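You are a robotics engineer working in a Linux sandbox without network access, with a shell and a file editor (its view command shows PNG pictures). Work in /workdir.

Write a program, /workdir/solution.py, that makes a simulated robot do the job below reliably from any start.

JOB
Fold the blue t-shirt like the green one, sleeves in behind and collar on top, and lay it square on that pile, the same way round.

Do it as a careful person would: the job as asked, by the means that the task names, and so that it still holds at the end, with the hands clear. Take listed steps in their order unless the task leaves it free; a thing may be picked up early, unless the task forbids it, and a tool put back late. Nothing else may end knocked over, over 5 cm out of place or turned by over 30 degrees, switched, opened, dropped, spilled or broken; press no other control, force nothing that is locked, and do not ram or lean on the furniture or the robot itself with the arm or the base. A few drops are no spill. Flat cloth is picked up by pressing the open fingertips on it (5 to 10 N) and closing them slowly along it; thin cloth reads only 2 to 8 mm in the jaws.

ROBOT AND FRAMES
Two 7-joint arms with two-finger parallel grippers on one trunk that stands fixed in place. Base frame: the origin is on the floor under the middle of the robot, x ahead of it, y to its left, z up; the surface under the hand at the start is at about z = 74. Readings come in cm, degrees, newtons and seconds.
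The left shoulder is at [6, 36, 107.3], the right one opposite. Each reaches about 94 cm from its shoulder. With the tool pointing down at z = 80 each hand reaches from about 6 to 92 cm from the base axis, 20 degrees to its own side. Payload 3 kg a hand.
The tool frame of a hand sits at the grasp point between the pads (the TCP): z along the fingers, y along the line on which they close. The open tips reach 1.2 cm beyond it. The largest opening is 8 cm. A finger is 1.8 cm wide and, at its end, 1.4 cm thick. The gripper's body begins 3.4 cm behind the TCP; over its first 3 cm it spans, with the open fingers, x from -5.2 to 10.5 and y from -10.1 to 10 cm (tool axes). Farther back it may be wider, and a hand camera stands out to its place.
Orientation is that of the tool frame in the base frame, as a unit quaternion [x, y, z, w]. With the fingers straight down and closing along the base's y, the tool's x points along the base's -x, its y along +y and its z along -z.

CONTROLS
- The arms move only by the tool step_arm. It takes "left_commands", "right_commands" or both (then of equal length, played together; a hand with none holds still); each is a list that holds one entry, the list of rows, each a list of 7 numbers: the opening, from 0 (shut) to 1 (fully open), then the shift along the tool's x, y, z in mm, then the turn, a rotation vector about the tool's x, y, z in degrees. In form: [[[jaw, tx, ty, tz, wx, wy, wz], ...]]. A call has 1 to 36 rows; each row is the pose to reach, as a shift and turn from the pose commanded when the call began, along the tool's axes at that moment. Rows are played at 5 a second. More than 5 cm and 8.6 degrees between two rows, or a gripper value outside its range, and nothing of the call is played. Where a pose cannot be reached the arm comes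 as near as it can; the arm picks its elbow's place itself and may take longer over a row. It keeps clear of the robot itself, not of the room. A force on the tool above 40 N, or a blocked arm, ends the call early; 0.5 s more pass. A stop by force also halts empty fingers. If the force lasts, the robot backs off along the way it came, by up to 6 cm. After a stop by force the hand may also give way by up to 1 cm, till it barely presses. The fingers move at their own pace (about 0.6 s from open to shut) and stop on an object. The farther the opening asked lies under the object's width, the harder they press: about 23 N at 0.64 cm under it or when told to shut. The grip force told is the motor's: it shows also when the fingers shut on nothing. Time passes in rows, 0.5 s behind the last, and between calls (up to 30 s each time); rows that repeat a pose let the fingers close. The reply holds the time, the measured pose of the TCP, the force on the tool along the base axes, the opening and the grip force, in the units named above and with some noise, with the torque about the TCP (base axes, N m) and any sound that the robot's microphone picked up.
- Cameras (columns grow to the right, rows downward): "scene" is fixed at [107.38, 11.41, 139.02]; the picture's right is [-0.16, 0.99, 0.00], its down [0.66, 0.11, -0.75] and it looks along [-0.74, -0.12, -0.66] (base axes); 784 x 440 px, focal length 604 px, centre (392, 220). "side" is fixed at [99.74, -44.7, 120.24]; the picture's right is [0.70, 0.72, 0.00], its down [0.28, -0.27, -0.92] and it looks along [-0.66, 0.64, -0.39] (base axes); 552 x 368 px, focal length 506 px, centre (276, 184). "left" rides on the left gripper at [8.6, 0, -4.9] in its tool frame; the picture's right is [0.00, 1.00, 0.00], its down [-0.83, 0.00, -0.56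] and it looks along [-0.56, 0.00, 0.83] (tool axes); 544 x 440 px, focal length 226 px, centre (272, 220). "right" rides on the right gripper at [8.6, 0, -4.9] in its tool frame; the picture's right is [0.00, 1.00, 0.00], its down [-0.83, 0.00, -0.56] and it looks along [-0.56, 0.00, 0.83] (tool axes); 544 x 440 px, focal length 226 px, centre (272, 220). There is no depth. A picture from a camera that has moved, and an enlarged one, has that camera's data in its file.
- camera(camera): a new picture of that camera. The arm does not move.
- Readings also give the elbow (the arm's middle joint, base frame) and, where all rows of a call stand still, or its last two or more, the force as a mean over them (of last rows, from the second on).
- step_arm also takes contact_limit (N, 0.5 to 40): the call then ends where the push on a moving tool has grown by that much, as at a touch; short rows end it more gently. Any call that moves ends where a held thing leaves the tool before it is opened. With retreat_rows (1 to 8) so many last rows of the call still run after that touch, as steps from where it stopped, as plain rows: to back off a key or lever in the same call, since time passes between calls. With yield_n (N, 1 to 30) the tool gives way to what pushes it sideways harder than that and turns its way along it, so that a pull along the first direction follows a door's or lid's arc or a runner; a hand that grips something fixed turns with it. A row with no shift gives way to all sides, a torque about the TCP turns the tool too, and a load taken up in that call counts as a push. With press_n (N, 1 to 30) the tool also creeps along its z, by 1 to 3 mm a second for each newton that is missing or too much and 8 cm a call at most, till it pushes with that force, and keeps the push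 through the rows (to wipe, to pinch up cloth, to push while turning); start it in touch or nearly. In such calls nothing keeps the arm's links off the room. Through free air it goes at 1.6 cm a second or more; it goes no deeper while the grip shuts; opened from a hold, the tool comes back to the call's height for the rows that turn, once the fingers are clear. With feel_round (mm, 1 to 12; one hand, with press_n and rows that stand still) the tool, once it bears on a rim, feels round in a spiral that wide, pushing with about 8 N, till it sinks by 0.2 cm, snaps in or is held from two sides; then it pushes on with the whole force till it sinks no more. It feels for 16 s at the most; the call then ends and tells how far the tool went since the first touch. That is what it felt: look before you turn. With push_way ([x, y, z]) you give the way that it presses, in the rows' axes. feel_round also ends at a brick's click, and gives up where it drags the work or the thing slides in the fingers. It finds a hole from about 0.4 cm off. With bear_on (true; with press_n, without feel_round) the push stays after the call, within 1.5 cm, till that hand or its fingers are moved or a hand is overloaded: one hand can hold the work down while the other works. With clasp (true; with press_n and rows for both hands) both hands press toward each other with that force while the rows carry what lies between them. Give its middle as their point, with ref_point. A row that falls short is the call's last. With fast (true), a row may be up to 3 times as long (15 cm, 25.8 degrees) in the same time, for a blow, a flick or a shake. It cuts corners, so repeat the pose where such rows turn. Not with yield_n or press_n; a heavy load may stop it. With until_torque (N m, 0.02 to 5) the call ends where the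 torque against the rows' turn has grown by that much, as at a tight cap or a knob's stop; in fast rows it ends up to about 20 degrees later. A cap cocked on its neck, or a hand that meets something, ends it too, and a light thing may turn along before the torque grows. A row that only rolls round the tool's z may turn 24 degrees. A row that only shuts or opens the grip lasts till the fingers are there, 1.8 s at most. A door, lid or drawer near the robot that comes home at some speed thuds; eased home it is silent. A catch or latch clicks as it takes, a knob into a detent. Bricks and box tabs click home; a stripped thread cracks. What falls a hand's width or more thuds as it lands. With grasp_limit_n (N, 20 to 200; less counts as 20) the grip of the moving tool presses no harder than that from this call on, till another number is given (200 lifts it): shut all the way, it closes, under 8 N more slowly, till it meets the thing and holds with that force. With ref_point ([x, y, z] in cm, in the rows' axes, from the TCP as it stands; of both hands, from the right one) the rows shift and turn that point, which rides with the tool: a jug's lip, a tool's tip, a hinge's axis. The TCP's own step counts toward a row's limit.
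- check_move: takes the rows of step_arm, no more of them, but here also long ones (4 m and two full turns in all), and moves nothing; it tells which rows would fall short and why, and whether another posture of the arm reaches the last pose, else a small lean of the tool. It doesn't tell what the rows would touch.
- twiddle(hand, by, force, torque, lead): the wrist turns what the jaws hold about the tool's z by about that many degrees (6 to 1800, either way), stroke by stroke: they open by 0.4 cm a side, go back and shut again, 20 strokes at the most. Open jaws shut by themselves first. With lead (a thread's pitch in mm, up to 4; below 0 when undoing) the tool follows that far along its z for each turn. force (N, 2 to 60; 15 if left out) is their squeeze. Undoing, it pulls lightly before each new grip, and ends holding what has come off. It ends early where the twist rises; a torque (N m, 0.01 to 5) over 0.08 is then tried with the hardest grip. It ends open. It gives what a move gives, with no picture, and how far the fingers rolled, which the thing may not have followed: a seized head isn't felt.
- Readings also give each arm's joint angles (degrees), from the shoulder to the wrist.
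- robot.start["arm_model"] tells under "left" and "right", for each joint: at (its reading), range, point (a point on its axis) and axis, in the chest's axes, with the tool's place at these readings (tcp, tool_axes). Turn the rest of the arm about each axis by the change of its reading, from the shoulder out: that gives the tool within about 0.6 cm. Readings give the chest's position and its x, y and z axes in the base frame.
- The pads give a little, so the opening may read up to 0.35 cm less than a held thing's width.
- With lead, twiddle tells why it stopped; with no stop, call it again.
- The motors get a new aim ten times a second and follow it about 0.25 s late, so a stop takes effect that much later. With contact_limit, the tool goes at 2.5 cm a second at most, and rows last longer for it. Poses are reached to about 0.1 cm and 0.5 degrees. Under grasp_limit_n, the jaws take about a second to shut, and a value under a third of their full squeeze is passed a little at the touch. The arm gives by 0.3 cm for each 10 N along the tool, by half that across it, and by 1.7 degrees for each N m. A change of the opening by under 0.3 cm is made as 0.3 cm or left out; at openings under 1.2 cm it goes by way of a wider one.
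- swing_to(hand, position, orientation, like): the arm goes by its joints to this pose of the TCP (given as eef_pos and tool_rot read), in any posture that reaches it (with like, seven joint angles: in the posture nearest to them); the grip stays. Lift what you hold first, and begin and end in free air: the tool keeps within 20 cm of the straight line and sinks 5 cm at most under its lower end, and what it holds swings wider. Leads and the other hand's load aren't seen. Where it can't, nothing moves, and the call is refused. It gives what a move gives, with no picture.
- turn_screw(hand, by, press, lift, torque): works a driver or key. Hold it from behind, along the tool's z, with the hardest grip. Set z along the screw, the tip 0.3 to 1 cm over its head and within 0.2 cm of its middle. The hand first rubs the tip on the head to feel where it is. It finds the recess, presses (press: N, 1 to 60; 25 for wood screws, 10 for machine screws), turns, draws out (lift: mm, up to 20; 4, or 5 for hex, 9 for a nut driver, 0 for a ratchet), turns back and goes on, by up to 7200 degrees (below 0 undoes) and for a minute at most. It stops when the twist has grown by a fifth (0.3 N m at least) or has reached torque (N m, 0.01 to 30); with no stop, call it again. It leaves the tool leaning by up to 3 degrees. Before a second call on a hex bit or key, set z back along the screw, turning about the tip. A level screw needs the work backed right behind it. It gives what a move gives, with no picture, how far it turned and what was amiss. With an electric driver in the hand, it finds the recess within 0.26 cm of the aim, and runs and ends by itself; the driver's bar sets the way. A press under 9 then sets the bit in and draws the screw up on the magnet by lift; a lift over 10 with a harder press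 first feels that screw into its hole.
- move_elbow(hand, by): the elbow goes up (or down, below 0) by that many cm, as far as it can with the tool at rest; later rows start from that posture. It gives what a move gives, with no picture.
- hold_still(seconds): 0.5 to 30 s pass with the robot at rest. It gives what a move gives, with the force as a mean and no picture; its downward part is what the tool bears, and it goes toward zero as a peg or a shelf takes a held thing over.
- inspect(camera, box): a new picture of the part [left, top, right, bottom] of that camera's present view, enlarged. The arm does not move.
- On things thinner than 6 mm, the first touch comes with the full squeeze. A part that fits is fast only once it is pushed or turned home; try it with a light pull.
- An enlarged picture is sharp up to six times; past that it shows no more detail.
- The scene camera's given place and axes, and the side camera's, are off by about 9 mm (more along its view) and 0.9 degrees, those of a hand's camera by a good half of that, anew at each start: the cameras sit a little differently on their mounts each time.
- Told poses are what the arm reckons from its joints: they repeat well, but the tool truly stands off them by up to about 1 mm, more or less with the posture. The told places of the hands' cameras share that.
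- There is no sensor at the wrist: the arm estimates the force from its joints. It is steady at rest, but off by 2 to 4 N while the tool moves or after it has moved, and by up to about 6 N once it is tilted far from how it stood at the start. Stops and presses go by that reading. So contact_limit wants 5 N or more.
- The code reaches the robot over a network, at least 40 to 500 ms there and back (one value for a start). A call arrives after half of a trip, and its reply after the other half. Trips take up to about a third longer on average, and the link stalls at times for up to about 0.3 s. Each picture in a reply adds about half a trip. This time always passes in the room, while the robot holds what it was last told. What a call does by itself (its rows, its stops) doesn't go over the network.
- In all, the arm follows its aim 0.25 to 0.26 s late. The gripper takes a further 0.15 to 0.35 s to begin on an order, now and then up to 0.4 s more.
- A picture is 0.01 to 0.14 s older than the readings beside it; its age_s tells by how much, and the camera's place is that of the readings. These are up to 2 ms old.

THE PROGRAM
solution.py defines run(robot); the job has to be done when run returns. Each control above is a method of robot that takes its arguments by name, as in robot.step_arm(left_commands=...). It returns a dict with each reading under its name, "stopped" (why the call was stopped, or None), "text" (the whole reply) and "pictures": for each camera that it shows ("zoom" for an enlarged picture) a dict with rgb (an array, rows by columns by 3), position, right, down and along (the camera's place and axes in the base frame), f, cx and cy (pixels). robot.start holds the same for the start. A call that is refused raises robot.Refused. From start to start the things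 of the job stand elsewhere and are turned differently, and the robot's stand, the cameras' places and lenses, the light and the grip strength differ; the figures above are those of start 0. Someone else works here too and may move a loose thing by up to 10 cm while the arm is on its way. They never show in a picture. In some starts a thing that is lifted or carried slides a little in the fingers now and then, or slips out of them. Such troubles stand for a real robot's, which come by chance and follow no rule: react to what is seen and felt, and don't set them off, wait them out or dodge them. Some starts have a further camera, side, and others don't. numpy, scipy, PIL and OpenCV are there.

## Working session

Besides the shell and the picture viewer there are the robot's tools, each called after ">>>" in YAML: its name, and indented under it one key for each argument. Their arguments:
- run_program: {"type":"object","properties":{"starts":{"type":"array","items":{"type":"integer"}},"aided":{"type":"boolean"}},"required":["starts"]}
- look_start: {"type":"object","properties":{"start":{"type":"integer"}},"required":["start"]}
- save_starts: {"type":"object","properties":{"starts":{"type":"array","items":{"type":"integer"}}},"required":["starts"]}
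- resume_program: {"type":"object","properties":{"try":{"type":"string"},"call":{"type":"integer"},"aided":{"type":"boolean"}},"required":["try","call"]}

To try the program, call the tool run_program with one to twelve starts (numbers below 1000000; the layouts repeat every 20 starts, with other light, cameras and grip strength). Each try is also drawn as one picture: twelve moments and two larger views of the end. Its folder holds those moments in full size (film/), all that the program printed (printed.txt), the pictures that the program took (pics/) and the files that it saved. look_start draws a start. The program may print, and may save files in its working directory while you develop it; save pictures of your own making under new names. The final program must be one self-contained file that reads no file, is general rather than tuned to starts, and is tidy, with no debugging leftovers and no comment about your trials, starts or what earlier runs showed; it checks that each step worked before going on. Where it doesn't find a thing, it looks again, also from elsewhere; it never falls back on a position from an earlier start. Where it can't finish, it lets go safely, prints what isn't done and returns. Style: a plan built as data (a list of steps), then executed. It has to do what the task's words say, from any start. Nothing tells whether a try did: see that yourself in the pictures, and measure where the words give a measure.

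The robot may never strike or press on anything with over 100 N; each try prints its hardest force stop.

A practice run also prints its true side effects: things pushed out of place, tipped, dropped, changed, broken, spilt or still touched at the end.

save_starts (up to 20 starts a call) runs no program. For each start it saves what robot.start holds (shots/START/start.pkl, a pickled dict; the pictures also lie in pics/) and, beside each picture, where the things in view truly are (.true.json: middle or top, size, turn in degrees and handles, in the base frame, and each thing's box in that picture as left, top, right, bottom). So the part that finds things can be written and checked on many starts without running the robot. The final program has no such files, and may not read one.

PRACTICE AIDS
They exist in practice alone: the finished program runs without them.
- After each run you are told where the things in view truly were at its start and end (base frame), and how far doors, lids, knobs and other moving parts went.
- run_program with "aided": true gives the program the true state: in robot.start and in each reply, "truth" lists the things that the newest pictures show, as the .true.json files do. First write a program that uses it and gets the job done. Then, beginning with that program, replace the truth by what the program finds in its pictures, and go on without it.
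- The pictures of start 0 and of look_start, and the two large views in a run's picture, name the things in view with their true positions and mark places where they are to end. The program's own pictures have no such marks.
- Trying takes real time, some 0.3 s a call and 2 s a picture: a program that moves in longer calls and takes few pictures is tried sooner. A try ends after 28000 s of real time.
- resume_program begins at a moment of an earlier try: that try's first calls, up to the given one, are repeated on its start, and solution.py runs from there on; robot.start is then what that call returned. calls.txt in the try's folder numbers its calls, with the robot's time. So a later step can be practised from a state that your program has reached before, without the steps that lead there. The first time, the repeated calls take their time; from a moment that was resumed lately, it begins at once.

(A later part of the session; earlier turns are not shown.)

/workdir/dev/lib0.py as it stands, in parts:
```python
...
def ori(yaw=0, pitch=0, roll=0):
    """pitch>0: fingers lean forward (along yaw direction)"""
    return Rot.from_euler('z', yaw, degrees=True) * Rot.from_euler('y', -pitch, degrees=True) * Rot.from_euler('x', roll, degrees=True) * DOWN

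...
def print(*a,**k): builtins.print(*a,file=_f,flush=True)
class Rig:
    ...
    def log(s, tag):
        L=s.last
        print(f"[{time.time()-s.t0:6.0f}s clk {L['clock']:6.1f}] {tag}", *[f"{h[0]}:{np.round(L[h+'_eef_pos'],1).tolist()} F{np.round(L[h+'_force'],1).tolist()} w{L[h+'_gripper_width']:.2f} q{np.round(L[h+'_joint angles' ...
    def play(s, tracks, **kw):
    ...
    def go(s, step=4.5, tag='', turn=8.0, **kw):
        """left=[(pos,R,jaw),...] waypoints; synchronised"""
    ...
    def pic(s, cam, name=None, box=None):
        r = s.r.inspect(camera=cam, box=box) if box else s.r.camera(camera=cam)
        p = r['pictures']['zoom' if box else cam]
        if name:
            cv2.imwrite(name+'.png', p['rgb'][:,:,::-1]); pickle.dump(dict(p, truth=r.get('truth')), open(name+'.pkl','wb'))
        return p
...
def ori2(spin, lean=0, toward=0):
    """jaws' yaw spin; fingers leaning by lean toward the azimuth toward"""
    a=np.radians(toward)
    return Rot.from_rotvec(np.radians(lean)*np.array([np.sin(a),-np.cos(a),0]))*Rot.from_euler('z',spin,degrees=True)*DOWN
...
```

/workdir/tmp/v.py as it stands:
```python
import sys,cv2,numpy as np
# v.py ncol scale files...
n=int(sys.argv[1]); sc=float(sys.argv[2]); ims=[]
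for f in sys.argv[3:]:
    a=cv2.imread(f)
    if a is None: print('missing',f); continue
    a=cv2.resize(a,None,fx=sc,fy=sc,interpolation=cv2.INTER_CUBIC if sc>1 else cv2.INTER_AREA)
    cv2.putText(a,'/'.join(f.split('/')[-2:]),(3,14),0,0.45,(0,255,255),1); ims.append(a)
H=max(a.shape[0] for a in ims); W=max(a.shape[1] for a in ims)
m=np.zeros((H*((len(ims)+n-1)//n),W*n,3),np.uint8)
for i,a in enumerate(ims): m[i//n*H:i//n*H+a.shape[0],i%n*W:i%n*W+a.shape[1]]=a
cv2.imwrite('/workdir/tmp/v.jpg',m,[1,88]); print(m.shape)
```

```bash
cd /workdir; d=runs/023_start0; cat $d/log.txt | cut -c1-400;  python tmp/v.py 3 0.85 $d/t1_side.png $d/t1_scene.png $d/t1.png $d/t2_side.png $d/t2_scene.png $d/t2.png
```

```text
[     5s clk  124.7] swing l:[55.0,35.0,104.6]F[0.7,-1.4,-1.4]w3.21q[-96,38,106,129,-40,69,-29] r:[48.1,-18.0,100.0]F[-1.4,2.2,-0.6]w8.01q[41,-17,-18,153,-29,27,46] 
[     9s clk  128.0] swing l:[72.0,22.0,99.9]F[-1.9,0.7,0.6]w3.21q[-42,82,100,88,-83,100,-122] r:[48.0,-18.0,100.0]F[1.2,1.2,0.9]w8.01q[41,-17,-18,153,-29,27,46] 
[    12s clk  129.9]  l:[75.4,5.3,90.1]F[-0.3,-0.4,-0.4]w3.21q[-14,84,87,64,-84,90,-130] r:[48.0,-18.0,100.0]F[-2.4,2.3,0.0]w8.01q[41,-17,-18,153,-29,27,46] 
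[    15s clk  132.7]  l:[75.4,5.2,90.1]F[0.4,-0.4,-2.0]w3.21q[-14,84,87,64,-84,90,-130] r:[57.3,5.1,90.2]F[-2.1,1.6,-0.5]w8.01q[47,26,-8,114,-22,26,59] 
[    30s clk  135.3] hover l:[75.5,5.2,76.0]F[0.7,-0.8,-0.2]w4.81q[-10,86,67,61,-75,72,-132] r:[59.2,5.2,76.0]F[-1.1,-0.4,1.7]w4.79q[47,46,-10,106,-23,14,63] 
[   118s clk  143.1] pinch l:[75.6,5.1,75.7]F[-1.2,0.4,8.2]w0.85q[-9,86,66,60,-74,72,-133] r:[59.4,5.3,75.8]F[-1.8,1.7,7.7]w0.68q[47,46,-10,105,-22,15,62] 
[   139s clk  145.2] lift l:[75.7,-3.4,85.4]F[-0.3,-0.5,-0.6]w0.77q[9,83,67,37,-67,83,-137] r:[58.9,-3.5,85.5]F[-1.0,1.6,0.4]w0.65q[42,27,-10,123,-23,15,55] 
[   249s clk  154.8] lay l:[75.7,4.9,87.5]F[-0.9,-0.4,-1.1]w3.16q[-11,76,71,62,-69,80,-132] r:[58.9,4.8,87.5]F[-0.1,2.5,-1.3]w3.25q[47,30,-9,112,-20,24,58] 
[   254s clk  157.8] away l:[71.9,21.9,99.6]F[0.1,-1.3,0.4]w3.16q[-42,63,83,89,-63,84,-136] r:[48.0,-18.1,99.6]F[-1.2,5.1,0.1]w3.25q[39,-16,-16,153,-28,26,46] 
[   258s clk  161.5] swing l:[71.9,22.0,99.6]F[-0.1,-0.6,-0.3]w3.16q[-42,63,83,89,-63,84,-136] r:[57.0,-4.0,112.0]F[-0.8,0.2,-0.3]w3.25q[28,14,3,92,4,83,30] 
[   260s clk  163.3]  l:[71.9,22.0,99.6]F[-0.1,-0.6,-0.3]w3.16q[-42,63,83,89,-63,84,-136] r:[57.0,-4.0,112.0]F[-0.9,0.6,0.2]w7.99q[28,14,3,92,4,83,30] 
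   truth ([[77.1, 2.3, 74.2], [75.9, -15.1, 75.0], [67.1, -22.0, 74.1], [68.8, 5.5, 74.1]], [77.6, -0.3, 74.7], 0.38)
[   271s clk  170.1] swing l:[48.0,18.0,100.0]F[0.8,-1.0,-0.8]w3.16q[40,-17,-18,153,-28,27,46] r:[57.0,-4.0,112.0]F[-1.4,-0.1,-0.2]w7.99q[28,14,3,92,4,83,30] 
[   276s clk  174.8] swing l:[48.0,18.0,100.0]F[0.3,-0.8,-0.6]w3.16q[40,-17,-18,153,-28,27,46] r:[72.0,-22.0,100.0]F[-0.8,2.1,0.9]w7.99q[-42,82,100,88,-83,100,-122] 
[   279s clk  176.5]  l:[48.0,18.0,100.0]F[-0.1,-0.4,-0.4]w3.16q[40,-17,-18,153,-28,27,46] r:[75.4,-10.5,89.9]F[-1.1,0.6,1.3]w7.99q[-22,83,86,71,-82,89,-131] 
[   282s clk  178.9]  l:[57.2,-10.4,89.8]F[0.3,-0.4,-0.6]w3.16q[49,31,-6,106,-21,31,62] r:[75.5,-10.5,89.9]F[-0.7,1.4,1.9]w7.99q[-22,83,86,72,-82,89,-131] 
[   289s clk  180.8] hover l:[59.2,-10.3,75.9]F[-0.9,-2.0,1.6]w4.78q[50,50,-9,97,-21,20,64] r:[75.5,-10.6,75.9]F[-1.7,0.5,1.4]w4.79q[-18,84,67,69,-76,71,-132] 
[   379s clk  188.9] pinch l:[59.4,-10.4,75.8]F[-0.4,0.4,8.3]w0.73q[49,50,-9,97,-20,20,64] r:[75.5,-10.5,75.7]F[-2.0,1.9,8.1]w0.71q[-18,84,67,69,-76,71,-133] 
[   401s clk  190.8] lift l:[59.0,-2.0,85.5]F[2.5,-0.7,-1.7]w0.65q[45,30,-10,116,-22,20,57] r:[75.9,-2.0,85.5]F[-0.9,-0.9,-1.3]w0.68q[-5,80,71,56,-71,81,-133] 
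[   472s clk  195.9] lay l:[58.9,-10.1,87.5]F[-0.8,-0.6,-0.3]w3.15q[49,35,-8,103,-19,29,59] r:[75.8,-10.1,87.6]F[-1.7,1.3,0.5]w3.18q[-20,76,73,70,-70,80,-133] 
[   476s clk  198.3] away l:[48.1,17.9,99.7]F[0.6,-0.9,-0.7]w3.15q[40,-16,-17,153,-28,26,46] r:[72.1,-22.0,99.5]F[-1.5,1.9,-1.5]w3.18q[-42,64,84,89,-64,85,-136] 
[   482s clk  203.3] swing l:[48.1,18.0,99.7]F[0.7,-0.4,0.5]w3.15q[40,-16,-17,153,-28,27,46] r:[57.0,-4.0,112.0]F[-3.0,2.1,0.2]w3.18q[26,14,5,92,4,83,30] 
[   486s clk  205.2]  l:[48.1,18.0,99.7]F[0.7,-0.4,0.6]w3.15q[40,-16,-17,153,-28,27,46] r:[57.0,-4.0,112.0]F[-3.1,2.0,0.3]w7.96q[26,14,5,92,4,83,30] 
   truth ([[77.2, 2.1, 74.2], [75.8, -7.4, 74.4], [69.3, -7.9, 74.1], [68.9, 5.3, 74.1]], [77.5, -1.6, 74.7], 0.27)
[   490s clk  205.2] end l:[48.1,18.0,99.7]F[0.7,-0.4,0.6]w3.15q[40,-16,-17,153,-28,27,46] r:[57.0,-4.0,112.0]F[-3.1,2.0,0.3]w7.96q[26,14,5,92,4,83,30] 
(816, 1998, 3)
```

View /workdir/tmp/v.jpg

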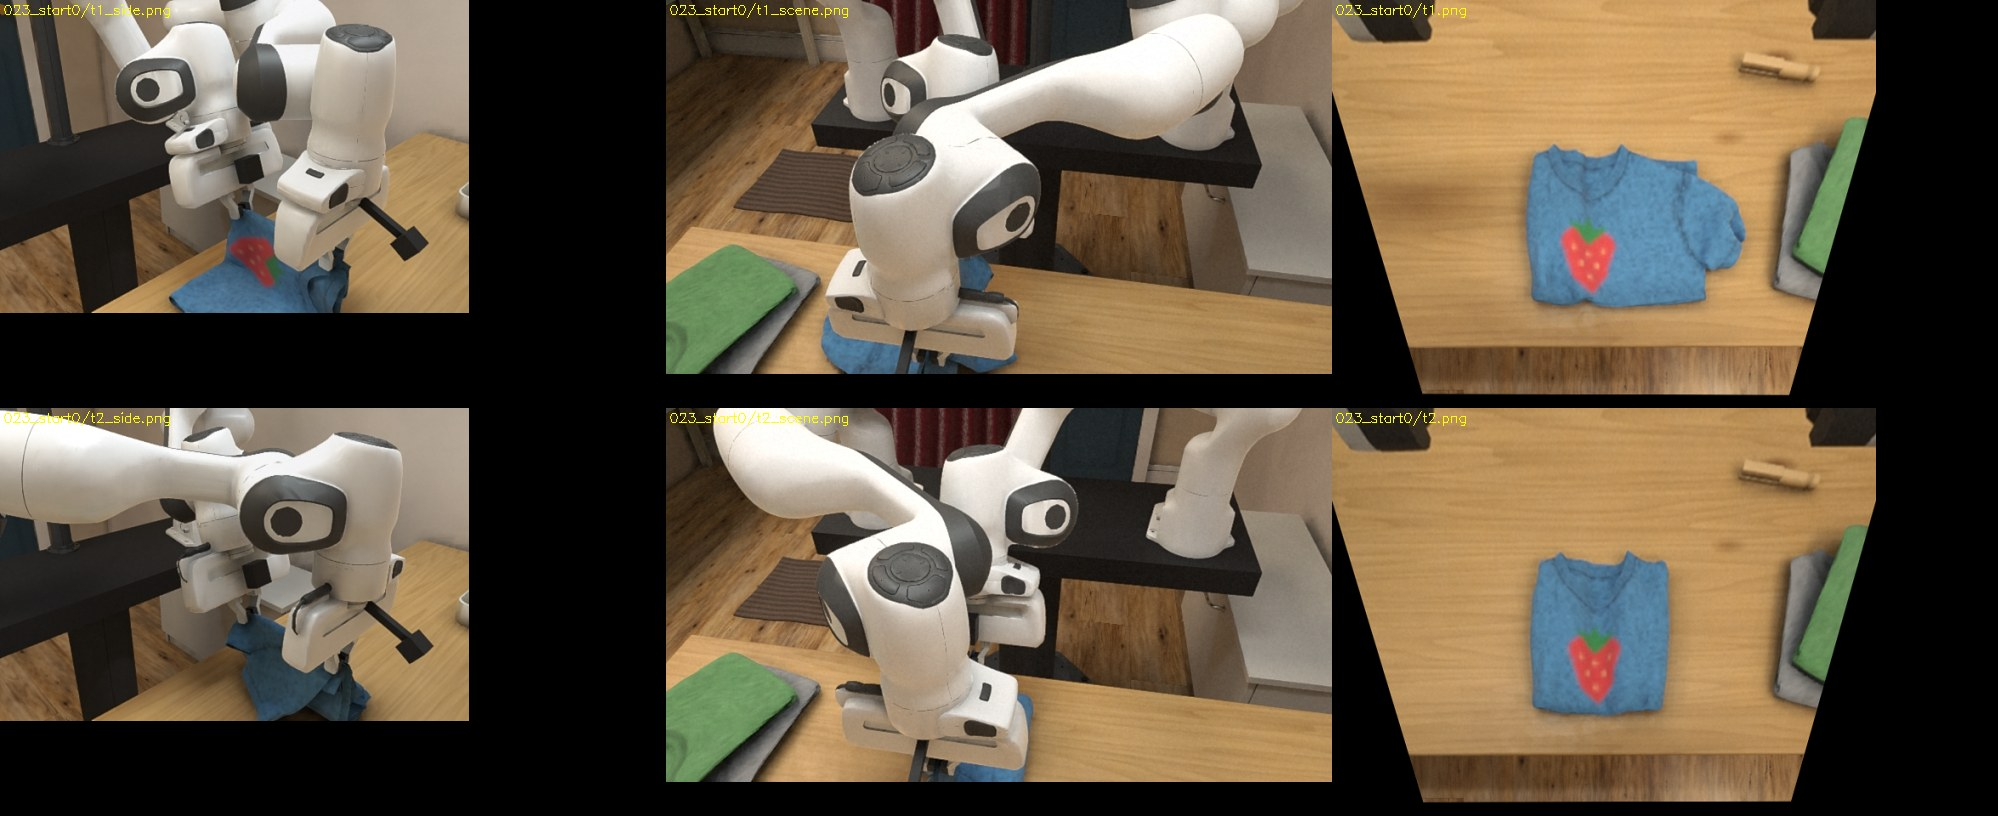

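```bash
cd /workdir; python - <<'EOF'
import json,glob
for s in range(20):
    o={}
    for f in glob.glob(f'shots/{s}/pics/*.true.json'):
        d=json.load(open(f)); d=d if isinstance(d,list) else d.get('things',d)
        for t in d: o[t['name']]=t
    print(s,' | '.join(f"{n.split()[-2] if 'shirt' in n else n.split()[-1]} {[round(v) for v in (t.get('middle') or t.get('top'))[:2]]} {t.get('turn',t.get('turn_deg',''))}" for n,t in sorted(o.items())))
print(o['folded green t-shirt'])
EOF
cat > dev/e19.py <<'EOF'
def pile(g,tag):
    r=g.r.camera(camera='right'); T={t['name']:t for t in r['truth']}
    o=[(T[n]['middle'],T[n].get('turn',T[n].get('turn_deg'))) if n in T else None for n in ('folded green t-shirt','folded grey t-shirt')]
    print('PILE',tag,o); return o
def run(robot):
    g=Rig(robot)
    g.go(right=[([58,-28,108],ori(0,-10),1)])
    (c,yaw),_=pile(g,'start'); c=np.array(c[:2]); th=yaw+90
    R=ori(90+th)
    for F,op in ((6,0.8),(12,0.8)):
      for d,rot in (([0,9],0),([0,-9],0)):
        g.go(right=[([*c,88],R,op),([*c,80.0],)],tag='hover')
        p=g.cmd['right'][0]
        g.play({'right':[(p,R,op)]*4+[(p+np.array([*d,0])*i/8,R,op) for i in range(1,9)]},press_n=F); g.log('drag')
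        g.go(right=[([*(c+d),90],),([58,-28,108],ori(0,-10),1)])
        (c,yaw),_=pile(g,f'press {F} {d}'); c=np.array(c[:2]); th=yaw+90; R=ori(90+th)
    a=np.radians(th); v=np.array([-np.sin(a),np.cos(a)])
    R=ori(90+th,18); s=c-v*13
    g.go(right=[([*s,88],R,1),([*s,75.8],),([*(c-v*10.9),75.8],)],tag='side')
    g.go(right=[([*(c-v*10.9+[0,9]),75.8],)],step=1.2,tag='push')
    g.pic('scene','push1')
    g.go(right=[([*(c-v*13+[0,9]),75.8],),([*(c-v*13+[0,9]),90],),([58,-28,108],ori(0,-10),1)])
    (c,yaw),_=pile(g,f'side left'); c=np.array(c[:2]); th=yaw+90
    a=np.radians(th); v=np.array([-np.sin(a),np.cos(a)])
    R=ori2(90+th,38,th-90); s=c+v*13
    g.go(right=[([*s,90],R,1),([*s,75.9],),([*(c+v*11),75.9],)],tag='side')
    g.go(right=[([*(c+v*11-[0,9]),75.9],)],step=1.2,tag='push')
    g.pic('scene','push2')
    g.go(right=[([*(c+v*13-[0,9]),75.9],),([*(c+v*13-[0,9]),90],),([58,-28,108],ori(0,-10),1)])
    pile(g,f'side back')
EOF
cat dev/lib0.py dev/e19.py > solution.py
```

```text
Traceback (most recent call last):
  File "<stdin>", line 7, in <module>
  File "<stdin>", line 7, in <genexpr>
TypeError: 'NoneType' object is not subscriptable
```

```bash
cd /workdir; cat shots/0/pics/*right.true.json | head -c 1500
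```

```text
{"time_s": 0.0, "things": [{"name": "blue t-shirt", "centre": [68.2, 2.8, 76.6], "corners": [[56.6, 4.1, 74.5], [63.6, -6.2, 77.1], [79.7, -4.3, 74.7], [69.4, 14.2, 74.8]], "top_z": 81.3, "own_corners": [[70.1, 2.5, 74.1], [65.6, 7.4, 74.1], [62.8, 10.6, 74.5], [76.1, -3.2, 74.1]], "lies_open": 0.24, "neck": [66.0, 14.0, 74.1], "box": [339, 136, 480, 253]}, {"name": "folded green t-shirt", "centre": [67.4, -37.0, 77.1], "size": [18.9, 22.9, 2.1], "yaw": -96.0, "tilt": 0, "foot_top_z": [76.1, 78.2], "box": [111, 136, 229, 253]}, {"name": "folded grey t-shirt", "centre": [68.4, -37.3, 75.0], "size": [18.9, 22.9, 2.1], "yaw": -99.0, "tilt": 0, "foot_top_z": [73.8, 76.2], "box": [136, 135, 233, 245]}]}
```

```bash
cd /workdir; python - <<'EOF'
import json,glob
for s in range(20):
    o={}
    for f in glob.glob(f'shots/{s}/pics/*.true.json'):
        for t in json.load(open(f))['things']: o[t['name']]=t
    print(s,' | '.join(f"{n.split()[-2] if 'shirt' in n else n.split()[-1]} {[round(v) for v in t['centre'][:2]]} {t.get('yaw','')} {t['size'][:2] if 'green' in n else ''}" for n,t in sorted(o.items())))
EOF
sed -i "s/(T\[n\]\['middle'\],T\[n\].get('turn',T\[n\].get('turn_deg')))/(T[n]['centre'],T[n]['yaw'])/" dev/e19.py; cat dev/lib0.py dev/e19.py > solution.py
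```

```text
0 blue [68, 3]   | green [67, -37] -96.0 [18.9, 22.9] | grey [68, -37] -99.0 
1 blue [68, 0]   | green [70, -35] -66.0 [18.9, 22.9] | grey [71, -35] -68.0  | tub [85, 46] -90.0  | peg [90, -28] -10.0 
2 blue [71, 5]   | green [70, -35] -87.0 [18.9, 22.9] | grey [71, -34] -90.0  | tub [85, 40] -90.0  | peg [90, -32] -10.0 
3 blue [69, 1]   | green [73, -36] -82.0 [18.9, 22.9] | grey [75, -35] -85.0  | tub [90, 36] -90.0 
4 blue [67, 17]   | green [69, -30] -100.0 [18.9, 22.9] | grey [70, -30] -103.0 
5 blue [68, 17]   | green [66, -17] -92.0 [18.9, 22.9] | grey [67, -17] -94.0 
6 blue [67, -6]   | green [70, -34] -83.0 [18.9, 22.9] | grey [71, -33] -86.0  | tub [85, 40] -90.0 
7 blue [69, -4]   | green [70, -36] -82.0 [18.9, 22.9] | grey [71, -35] -84.0  | peg [90, -32] -10.0 
8 blue [68, -9]   | green [71, -31] -101.0 [18.9, 22.9] | grey [72, -31] -104.0  | tub [85, 36] -90.0 
9 blue [71, -8]   | green [69, -48] -106.0 [18.9, 22.9] | grey [70, -48] -109.0  | tub [85, 30] -90.0 
10 blue [76, -4]   | green [73, -31] -86.0 [18.9, 22.9] | grey [75, -30] -89.0 
11 blue [50, -48]   | green [22, -78] -119.0 [18.9, 22.9] | grey [23, -78] -122.0 
12 blue [68, 12]   | green [69, -35] -114.0 [18.9, 22.9] | grey [70, -34] -117.0 
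13 blue [66, 6]   | green [70, -36] -102.0 [18.9, 22.9] | grey [71, -36] -104.0 
14 blue [67, -1]   | green [71, -35] -91.0 [18.9, 22.9] | grey [72, -35] -94.0 
15 blue [73, 0]   | green [73, -34] -90.0 [18.9, 22.9] | grey [74, -34] -93.0 
16 blue [67, -19]   | green [70, -44] -80.0 [18.9, 22.9] | grey [71, -42] -83.0 
17 blue [66, 18]   | green [66, -23] -93.0 [18.9, 22.9] | grey [67, -23] -95.0  | peg [90, -18] -10.0 
18 blue [66, -1]   | green [69, -36] -75.0 [18.9, 22.9] | grey [70, -35] -78.0  | peg [90, -38] -10.0 
19 blue [70, -7]   | green [69, -45] -69.0 [18.9, 22.9] | grey [70, -44] -72.0  | tub [85, 36] -90.0  | peg [90, -38] -10.0 
```

>>> run_program:
  starts: [0,16]
  aided: true

```text
start 0: the program ran to its end; ended at 68 s after 28 calls; force stops 5, the hardest at 40 N; side effects: none; picture: runs/024_start0/film.png
truly, at the start (base frame, cm): blue t-shirt middle [68.2, 2.8, 76.6], its own corners (two of the hem, then the upper outer ends) [[70.1, 2.5, 74.1], [65.6, 7.4, 74.1], [62.8, 10.6, 74.5], [76.1, -3.2, 74.1]], the middle of its top edge [66.0, 14.0, 74.1], 24% lying open; folded green t-shirt middle [67.4, -37.0, 77.1], turned -96.0 degrees; folded grey t-shirt middle [68.4, -37.3, 75.0], turned -99.0 degrees
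truly, at the end (base frame, cm): blue t-shirt middle [68.2, 2.8, 76.6], its own corners (two of the hem, then the upper outer ends) [[70.1, 2.5, 74.1], [65.6, 7.4, 74.1], [62.8, 10.6, 74.5], [76.1, -3.2, 74.1]], the middle of its top edge [66.0, 14.0, 74.1], 24% lying open; folded green t-shirt middle [68.3, -35.1, 77.1], turned -99.0 degrees; folded grey t-shirt middle [69.3, -35.2, 75.0], turned -99.0 degrees

start 16: the program ran to its end; ended at 65 s after 28 calls; force stops 4, the hardest at 40 N; side effects: none; picture: runs/024_start16/film.png
truly, at the start (base frame, cm): blue t-shirt middle [67.0, -19.3, 76.6], its own corners (two of the hem, then the upper outer ends) [[68.9, -19.3, 74.1], [63.6, -15.2, 74.1], [60.2, -12.7, 74.5], [75.9, -23.6, 74.1]], the middle of its top edge [62.6, -8.7, 74.1], 24% lying open; folded green t-shirt middle [69.8, -43.5, 77.1], turned -80.0 degrees; folded grey t-shirt middle [70.9, -42.3, 75.0], turned -83.0 degrees
truly, at the end (base frame, cm): blue t-shirt middle [66.8, -27.7, 76.0], its own corners (two of the hem, then the upper outer ends) [[68.7, -27.5, 74.1], [63.0, -23.9, 74.1], [59.4, -21.6, 74.6], [76.6, -32.1, 74.1]], the middle of its top edge [61.5, -17.9, 74.2], 24% lying open; folded green t-shirt middle [68.8, -45.5, 77.1], turned -79.0 degrees; folded grey t-shirt middle [69.8, -44.6, 75.0], turned -82.0 degrees
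```

```bash
cd /workdir; for d in runs/024_start*; do grep -E "PILE|drag|push|side" $d/log.txt | sed 's/l:.* r:/r:/' | cut -c1-250; done; python tmp/v.py 2 1 runs/024_start0/push1.png runs/024_start0/push2.png
```

```text
PILE start [([67.4, -37.0, 77.1], -96.0), ([68.4, -37.3, 75.0], -99.0)]
[    12s clk    8.0] drag r:[67.5,-34.6,79.2]F[-1.0,0.8,0.9]w6.54q[-3,36,4,112,-4,32,-80] stopped in row 8 (right hand): the force on the tool passed its limit at 40 N (the readings are from after the stop); the commanded pose is now the measured one
PILE press 6 [0, 9] [([67.4, -36.6, 77.1], -97.0), ([68.4, -37.0, 75.0], -99.0)]
[    29s clk   18.3] drag r:[67.4,-39.8,79.3]F[-3.1,0.3,1.3]w6.38q[-7,36,3,112,-4,32,-84] stopped in row 9 (right hand): the force on the tool passed its limit at 40 N (the readings are from after the stop); the commanded pose is now the measured one
PILE press 6 [0, -9] [([67.5, -36.8, 77.1], -97.0), ([68.4, -37.2, 75.0], -99.0)]
[    48s clk   28.5] drag r:[67.7,-35.8,79.0]F[-2.4,1.8,3.1]w6.38q[-6,37,6,111,-6,32,-79] stopped in row 7 (right hand): the force on the tool passed its limit at 40 N (the readings are from after the stop); the commanded pose is now the measured one
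PILE press 12 [0, 9] [([67.5, -36.6, 77.1], -98.0), ([68.5, -37.1, 75.0], -99.0)]
[    67s clk   38.6] drag r:[67.5,-36.9,79.0]F[-0.3,-0.1,2.1]w6.53q[-6,36,5,112,-6,32,-79] stopped in row 6 (right hand): the force on the tool passed its limit at 40 N (the readings are from after the stop); the commanded pose is now the measured on
PILE press 12 [0, -9] [([67.5, -36.7, 77.1], -98.0), ([68.5, -37.1, 75.0], -99.0)]
[    81s clk   47.2] side r:[66.0,-47.4,75.8]F[-2.9,0.8,0.2]w8.01q[-21,41,8,109,23,34,-117] 
[    87s clk   49.8] push r:[66.0,-38.3,75.8]F[-0.1,-0.4,2.1]w8.01q[-14,40,9,113,25,29,-111] 
PILE side left [([68.5, -28.5, 77.1], -96.0), ([69.4, -28.9, 75.0], -97.0)]
[   102s clk   59.4] side r:[69.6,-17.4,75.9]F[-3.1,3.0,-0.2]w8.01q[19,58,8,76,-41,74,-38] 
[   108s clk   61.7] push r:[69.7,-23.2,76.4]F[-2.0,2.1,-0.9]w8.01q[15,54,6,84,-42,69,-40] stopped in row 7 (right hand): the force on the tool passed its limit at 40 N (the readings are from after the stop); the commanded pose is now the measured on
PILE side back [([68.3, -35.1, 77.1], -99.0), ([69.3, -35.2, 75.0], -99.0)]
PILE start [([69.8, -43.5, 77.1], -80.0), ([70.9, -42.3, 75.0], -83.0)]
[    13s clk    8.6] drag r:[69.8,-40.5,79.2]F[1.4,2.0,-0.3]w6.40q[-11,39,7,106,-8,35,-99] stopped in row 9 (right hand): the force on the tool passed its limit at 40 N (the readings are from after the stop); the commanded pose is now the measured on
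PILE press 6 [0, 9] [([69.9, -43.1, 77.1], -80.0), ([71.0, -42.0, 75.0], -83.0)]
[    30s clk   18.9] drag r:[70.0,-46.3,79.2]F[1.3,1.9,1.0]w6.30q[-15,40,6,104,-7,36,-104] stopped in row 9 (right hand): the force on the tool passed its limit at 40 N (the readings are from after the stop); the commanded pose is now the measured on
PILE press 6 [0, -9] [([70.0, -43.7, 77.1], -80.0), ([71.1, -42.6, 75.0], -83.0)]
[    49s clk   28.7] drag r:[70.4,-40.4,79.0]F[-0.2,3.7,4.4]w6.36q[-12,40,9,104,-9,36,-98] stopped in row 9 (right hand): the force on the tool passed its limit at 40 N (the readings are from after the stop); the commanded pose is now the measured on
PILE press 12 [0, 9] [([70.1, -42.6, 77.1], -81.0), ([71.2, -41.8, 75.0], -83.0)]
[    67s clk   38.7] drag r:[70.2,-46.6,79.0]F[-0.5,2.3,3.1]w6.34q[-17,41,8,103,-9,37,-103] stopped in row 10 (right hand): the force on the tool passed its limit at 40 N (the readings are from after the stop); the commanded pose is now the measured 
PILE press 12 [0, -9] [([70.4, -44.1, 77.1], -80.0), ([71.5, -43.1, 75.0], -83.0)]
[    80s clk   47.1] side r:[72.4,-54.8,75.8]F[0.6,1.9,1.1]w7.97q[-27,56,10,81,8,54,-126] 
[    96s clk   49.3] push r:[72.3,-45.7,75.8]F[1.3,-0.5,-0.1]w7.97q[-22,52,13,89,9,48,-120] 
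PILE side left [([69.0, -36.1, 77.1], -76.0), ([70.0, -35.1, 75.0], -79.0)]
[   128s clk   58.1] side r:[66.4,-25.1,76.1]F[2.0,3.2,4.9]w7.97q[12,44,7,104,-60,52,-41] 
[   172s clk   60.2] push r:[66.4,-34.2,76.1]F[2.4,4.0,4.3]w7.97q[6,41,3,110,-64,45,-43] 
PILE side back [([68.8, -45.5, 77.1], -79.0), ([69.8, -44.6, 75.0], -82.0)]
(440, 1568, 3)
```

```bash
cd /workdir; ls; ls dev; cat dev/lib0.py
```

```text
dev
pics
runs
shots
solution.py
start0
tmp
e1.py
e10.py
e11.py
e12.py
e13.py
e14.py
e15.py
e16.py
e17.py
e18.py
e19.py
e2.py
e3.py
e4.py
e5.py
e6.py
e7.py
e8.py
e9.py
lib0.py
import time, pickle
import numpy as np, cv2
from scipy.spatial.transform import Rotation as Rot, Slerp

DOWN = Rot.from_quat([0, 1, 0, 0])
def ori(yaw=0, pitch=0, roll=0):
    """pitch>0: fingers lean forward (along yaw direction)"""
    return Rot.from_euler('z', yaw, degrees=True) * Rot.from_euler('y', -pitch, degrees=True) * Rot.from_euler('x', roll, degrees=True) * DOWN

import builtins
_f=open('log.txt','w')
def print(*a,**k): builtins.print(*a,file=_f,flush=True)
class Rig:
    def __init__(s, robot):
        s.r = robot; s.last = robot.start; s.t0=time.time(); s.n=0
        s.jaw = {h: (1.0 if s.last[h+'_gripper_width']>7.5 else (0.0 if s.last[h+'_gripper_width']<1.2 else s.last[h+'_gripper_width']/8)) for h in ('left','right')}
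        s.cmd = {}
        s.sync()
    def sync(s, hands=('left','right')):
        for h in hands: s.cmd[h] = s.pose(h)
    def pose(s, h):
        return np.array(s.last[h+'_eef_pos'], float), Rot.from_quat(s.last[h+'_tool_rot'])
    def log(s, tag):
        L=s.last
        print(f"[{time.time()-s.t0:6.0f}s clk {L['clock']:6.1f}] {tag}", *[f"{h[0]}:{np.round(L[h+'_eef_pos'],1).tolist()} F{np.round(L[h+'_force'],1).tolist()} w{L[h+'_gripper_width']:.2f} q{np.round(L[h+'_joint angles']).astype(int).tolist()}".replace(' ','') for h in ('left','right')], L['stopped'] or '', *[l[:200] for l in L['text'].split('\n') if ':' not in l[:45] and 'joints allow' not in l], flush=True)
    def play(s, tracks, **kw):
        n = max(len(t) for t in tracks.values())
        tracks = {h: t + [t[-1]]*(n-len(t)) for h,t in tracks.items()}
        for i in range(0, n, 36):
            args = {}
            for h,t in tracks.items():
                p0,R0 = s.cmd[h]
                args[h+'_commands'] = [[[float(j), *map(float,R0.inv().apply(p-p0)*10), *map(float,(R0.inv()*R).as_rotvec(degrees=True))] for p,R,j in t[i:i+36]]]
            s.last = s.r.step_arm(**args, **kw)
            for h,t in tracks.items():
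                p,R,j = t[i:i+36][-1]
                s.jaw[h]=j; s.cmd[h]=(p,R)
                q,Q=s.pose(h)
                if s.last['stopped'] or 'press_n' in kw or np.linalg.norm(q-p)>0.8: s.sync([h])
            if s.last['stopped']: break
        return s.last
    def go(s, step=4.5, tag='', turn=8.0, **kw):
        """left=[(pos,R,jaw),...] waypoints; synchronised"""
        ways = {h: kw.pop(h) for h in ('left','right') if h in kw}
        ways = {h: (w if isinstance(w,list) else [w]) for h,w in ways.items()}
        cur = {h: (*s.cmd[h], s.jaw[h]) for h in ways}
        tracks = {h: [] for h in ways}
        for k in range(max(len(w) for w in ways.values())):
            nxt={}
            for h,w in ways.items():
                p,R,j = (tuple(w[min(k,len(w)-1)])+(None,None,None))[:3]
                nxt[h]=(cur[h][0] if p is None else np.array(p,float), cur[h][1] if R is None else R, cur[h][2] if j is None else j)
            n = max(max(np.linalg.norm(nxt[h][0]-cur[h][0])/step, np.degrees((cur[h][1].inv()*nxt[h][1]).magnitude())/turn) for h in ways)
            n = max(1,int(np.ceil(n)))
            for h in ways:
                rv=(cur[h][1].inv()*nxt[h][1]).as_rotvec()
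                for i in range(1,n+1):
                    a=i/n
                    tracks[h].append((cur[h][0]*(1-a)+nxt[h][0]*a, cur[h][1]*Rot.from_rotvec(rv*a), cur[h][2]*(1-a)+nxt[h][2]*a))
            cur=nxt
        s.play(tracks, **kw); s.log(tag)
        return s.last
    def pic(s, cam, name=None, box=None):
        r = s.r.inspect(camera=cam, box=box) if box else s.r.camera(camera=cam)
        p = r['pictures']['zoom' if box else cam]
        if name:
            cv2.imwrite(name+'.png', p['rgb'][:,:,::-1]); pickle.dump(dict(p, truth=r.get('truth')), open(name+'.pkl','wb'))
        return p
def project(p, X):
    d=np.asarray(X,float)-p['position']; z=d@p['along']
    return np.stack([p['cx']+p['f']*(d@p['right'])/z, p['cy']+p['f']*(d@p['down'])/z],-1)
def blue(r):
    for t in r.get('truth') or []:
        if t['name']=='blue t-shirt': return t
def tr(g):
    t=blue(g.last); print('   truth', t and (t['own_corners'], t['neck'], t['lies_open'])); return t
def topview(p, z=74.3, x0=40, x1=110, y0=-60, y1=60, res=0.125):
    xs=np.arange(x1,x0,-res); ys=np.arange(y1,y0,-res)
    X,Y=np.meshgrid(xs,ys,indexing='ij')
    uv=project(p,np.stack([X,Y,np.full_like(X,z)],-1)).astype(np.float32)
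    return cv2.remap(p['rgb'],uv[...,0]-0.5,uv[...,1]-0.5,cv2.INTER_CUBIC)
def pinch(g, opening=0.5, force=7, **spots):
    """spots: hand=(xy, R)"""
    g.go(**{h:[([*xy,83],R,opening),([*xy,75.9],R,opening)] for h,(xy,R) in spots.items()},tag='hover')
    js=[opening]*3+[opening/2,0,0]
    g.play({h:[(*g.cmd[h],j) for j in js] for h in spots},press_n=force); g.log('pinch')

def ori2(spin, lean=0, toward=0):
    """jaws' yaw spin; fingers leaning by lean toward the azimuth toward"""
    a=np.radians(toward)
    return Rot.from_rotvec(np.radians(lean)*np.array([np.sin(a),-np.cos(a),0]))*Rot.from_euler('z',spin,degrees=True)*DOWN
def survey(g,name,c=(68,5),hand='right'):
    p=g.pic(hand,name+'_w'); tr(g)
    u,v=project(p,[*c,74]); p=g.pic(hand,name+'_z',[max(0,int(u-160)),max(0,int(v-130)),min(544,int(u+160)),min(440,int(v+130))])
    cv2.imwrite(name+'.png',topview(p,x0=42,x1=102,y0=c[1]-40,y1=c[1]+40)[:,:,::-1])

SH={'left':np.array([6,36.]),'right':np.array([6,-36.])}
def azi(h,p): d=np.array(p[:2],float)-SH[h]; return np.degrees(np.arctan2(d[1],d[0]))
def P(h,p,lean=0,spin=None,jaw=None):
    a=azi(h,p); return (np.array(p,float),ori2(a if spin is None else spin,lean,a),jaw)
def Lp(*a,**k): return P('left',*a,**k)
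def Rp(*a,**k): return P('right',*a,**k)
def swing(g,h,w):
    a=azi(h,w[0])*(-1 if h=='left' else 1)
    g.last=g.r.swing_to(hand=h,position=list(map(float,w[0])),orientation=list(map(float,w[1].as_quat())),like=[a-35,25,35,100,-20,60,0]); g.sync([h]); g.log('swing')
def check(g,**ways):
    args={}
    for h,w in ways.items():
        p0,R0=g.cmd[h]
        args[h+'_commands']=[[[0.5,*map(float,R0.inv().apply(np.array(p)-p0)*10),*map(float,(R0.inv()*R).as_rotvec(degrees=True))] for p,R,*_ in w]]
    return g.r.check_move(**args)

SG={'left':1,'right':-1}
def both(f): return {h:f(h,SG[h]) for h in SG}
def held(g): return min(g.last['left_gripper_width'],g.last['right_gripper_width'])>0.05
def away(g,name,y=2):
    g.go(left=[Lp([52,35,108],0)],right=[([57,y-3,112],ori(0,-10),1)],tag='away'); survey(g,name,(66,y))
```

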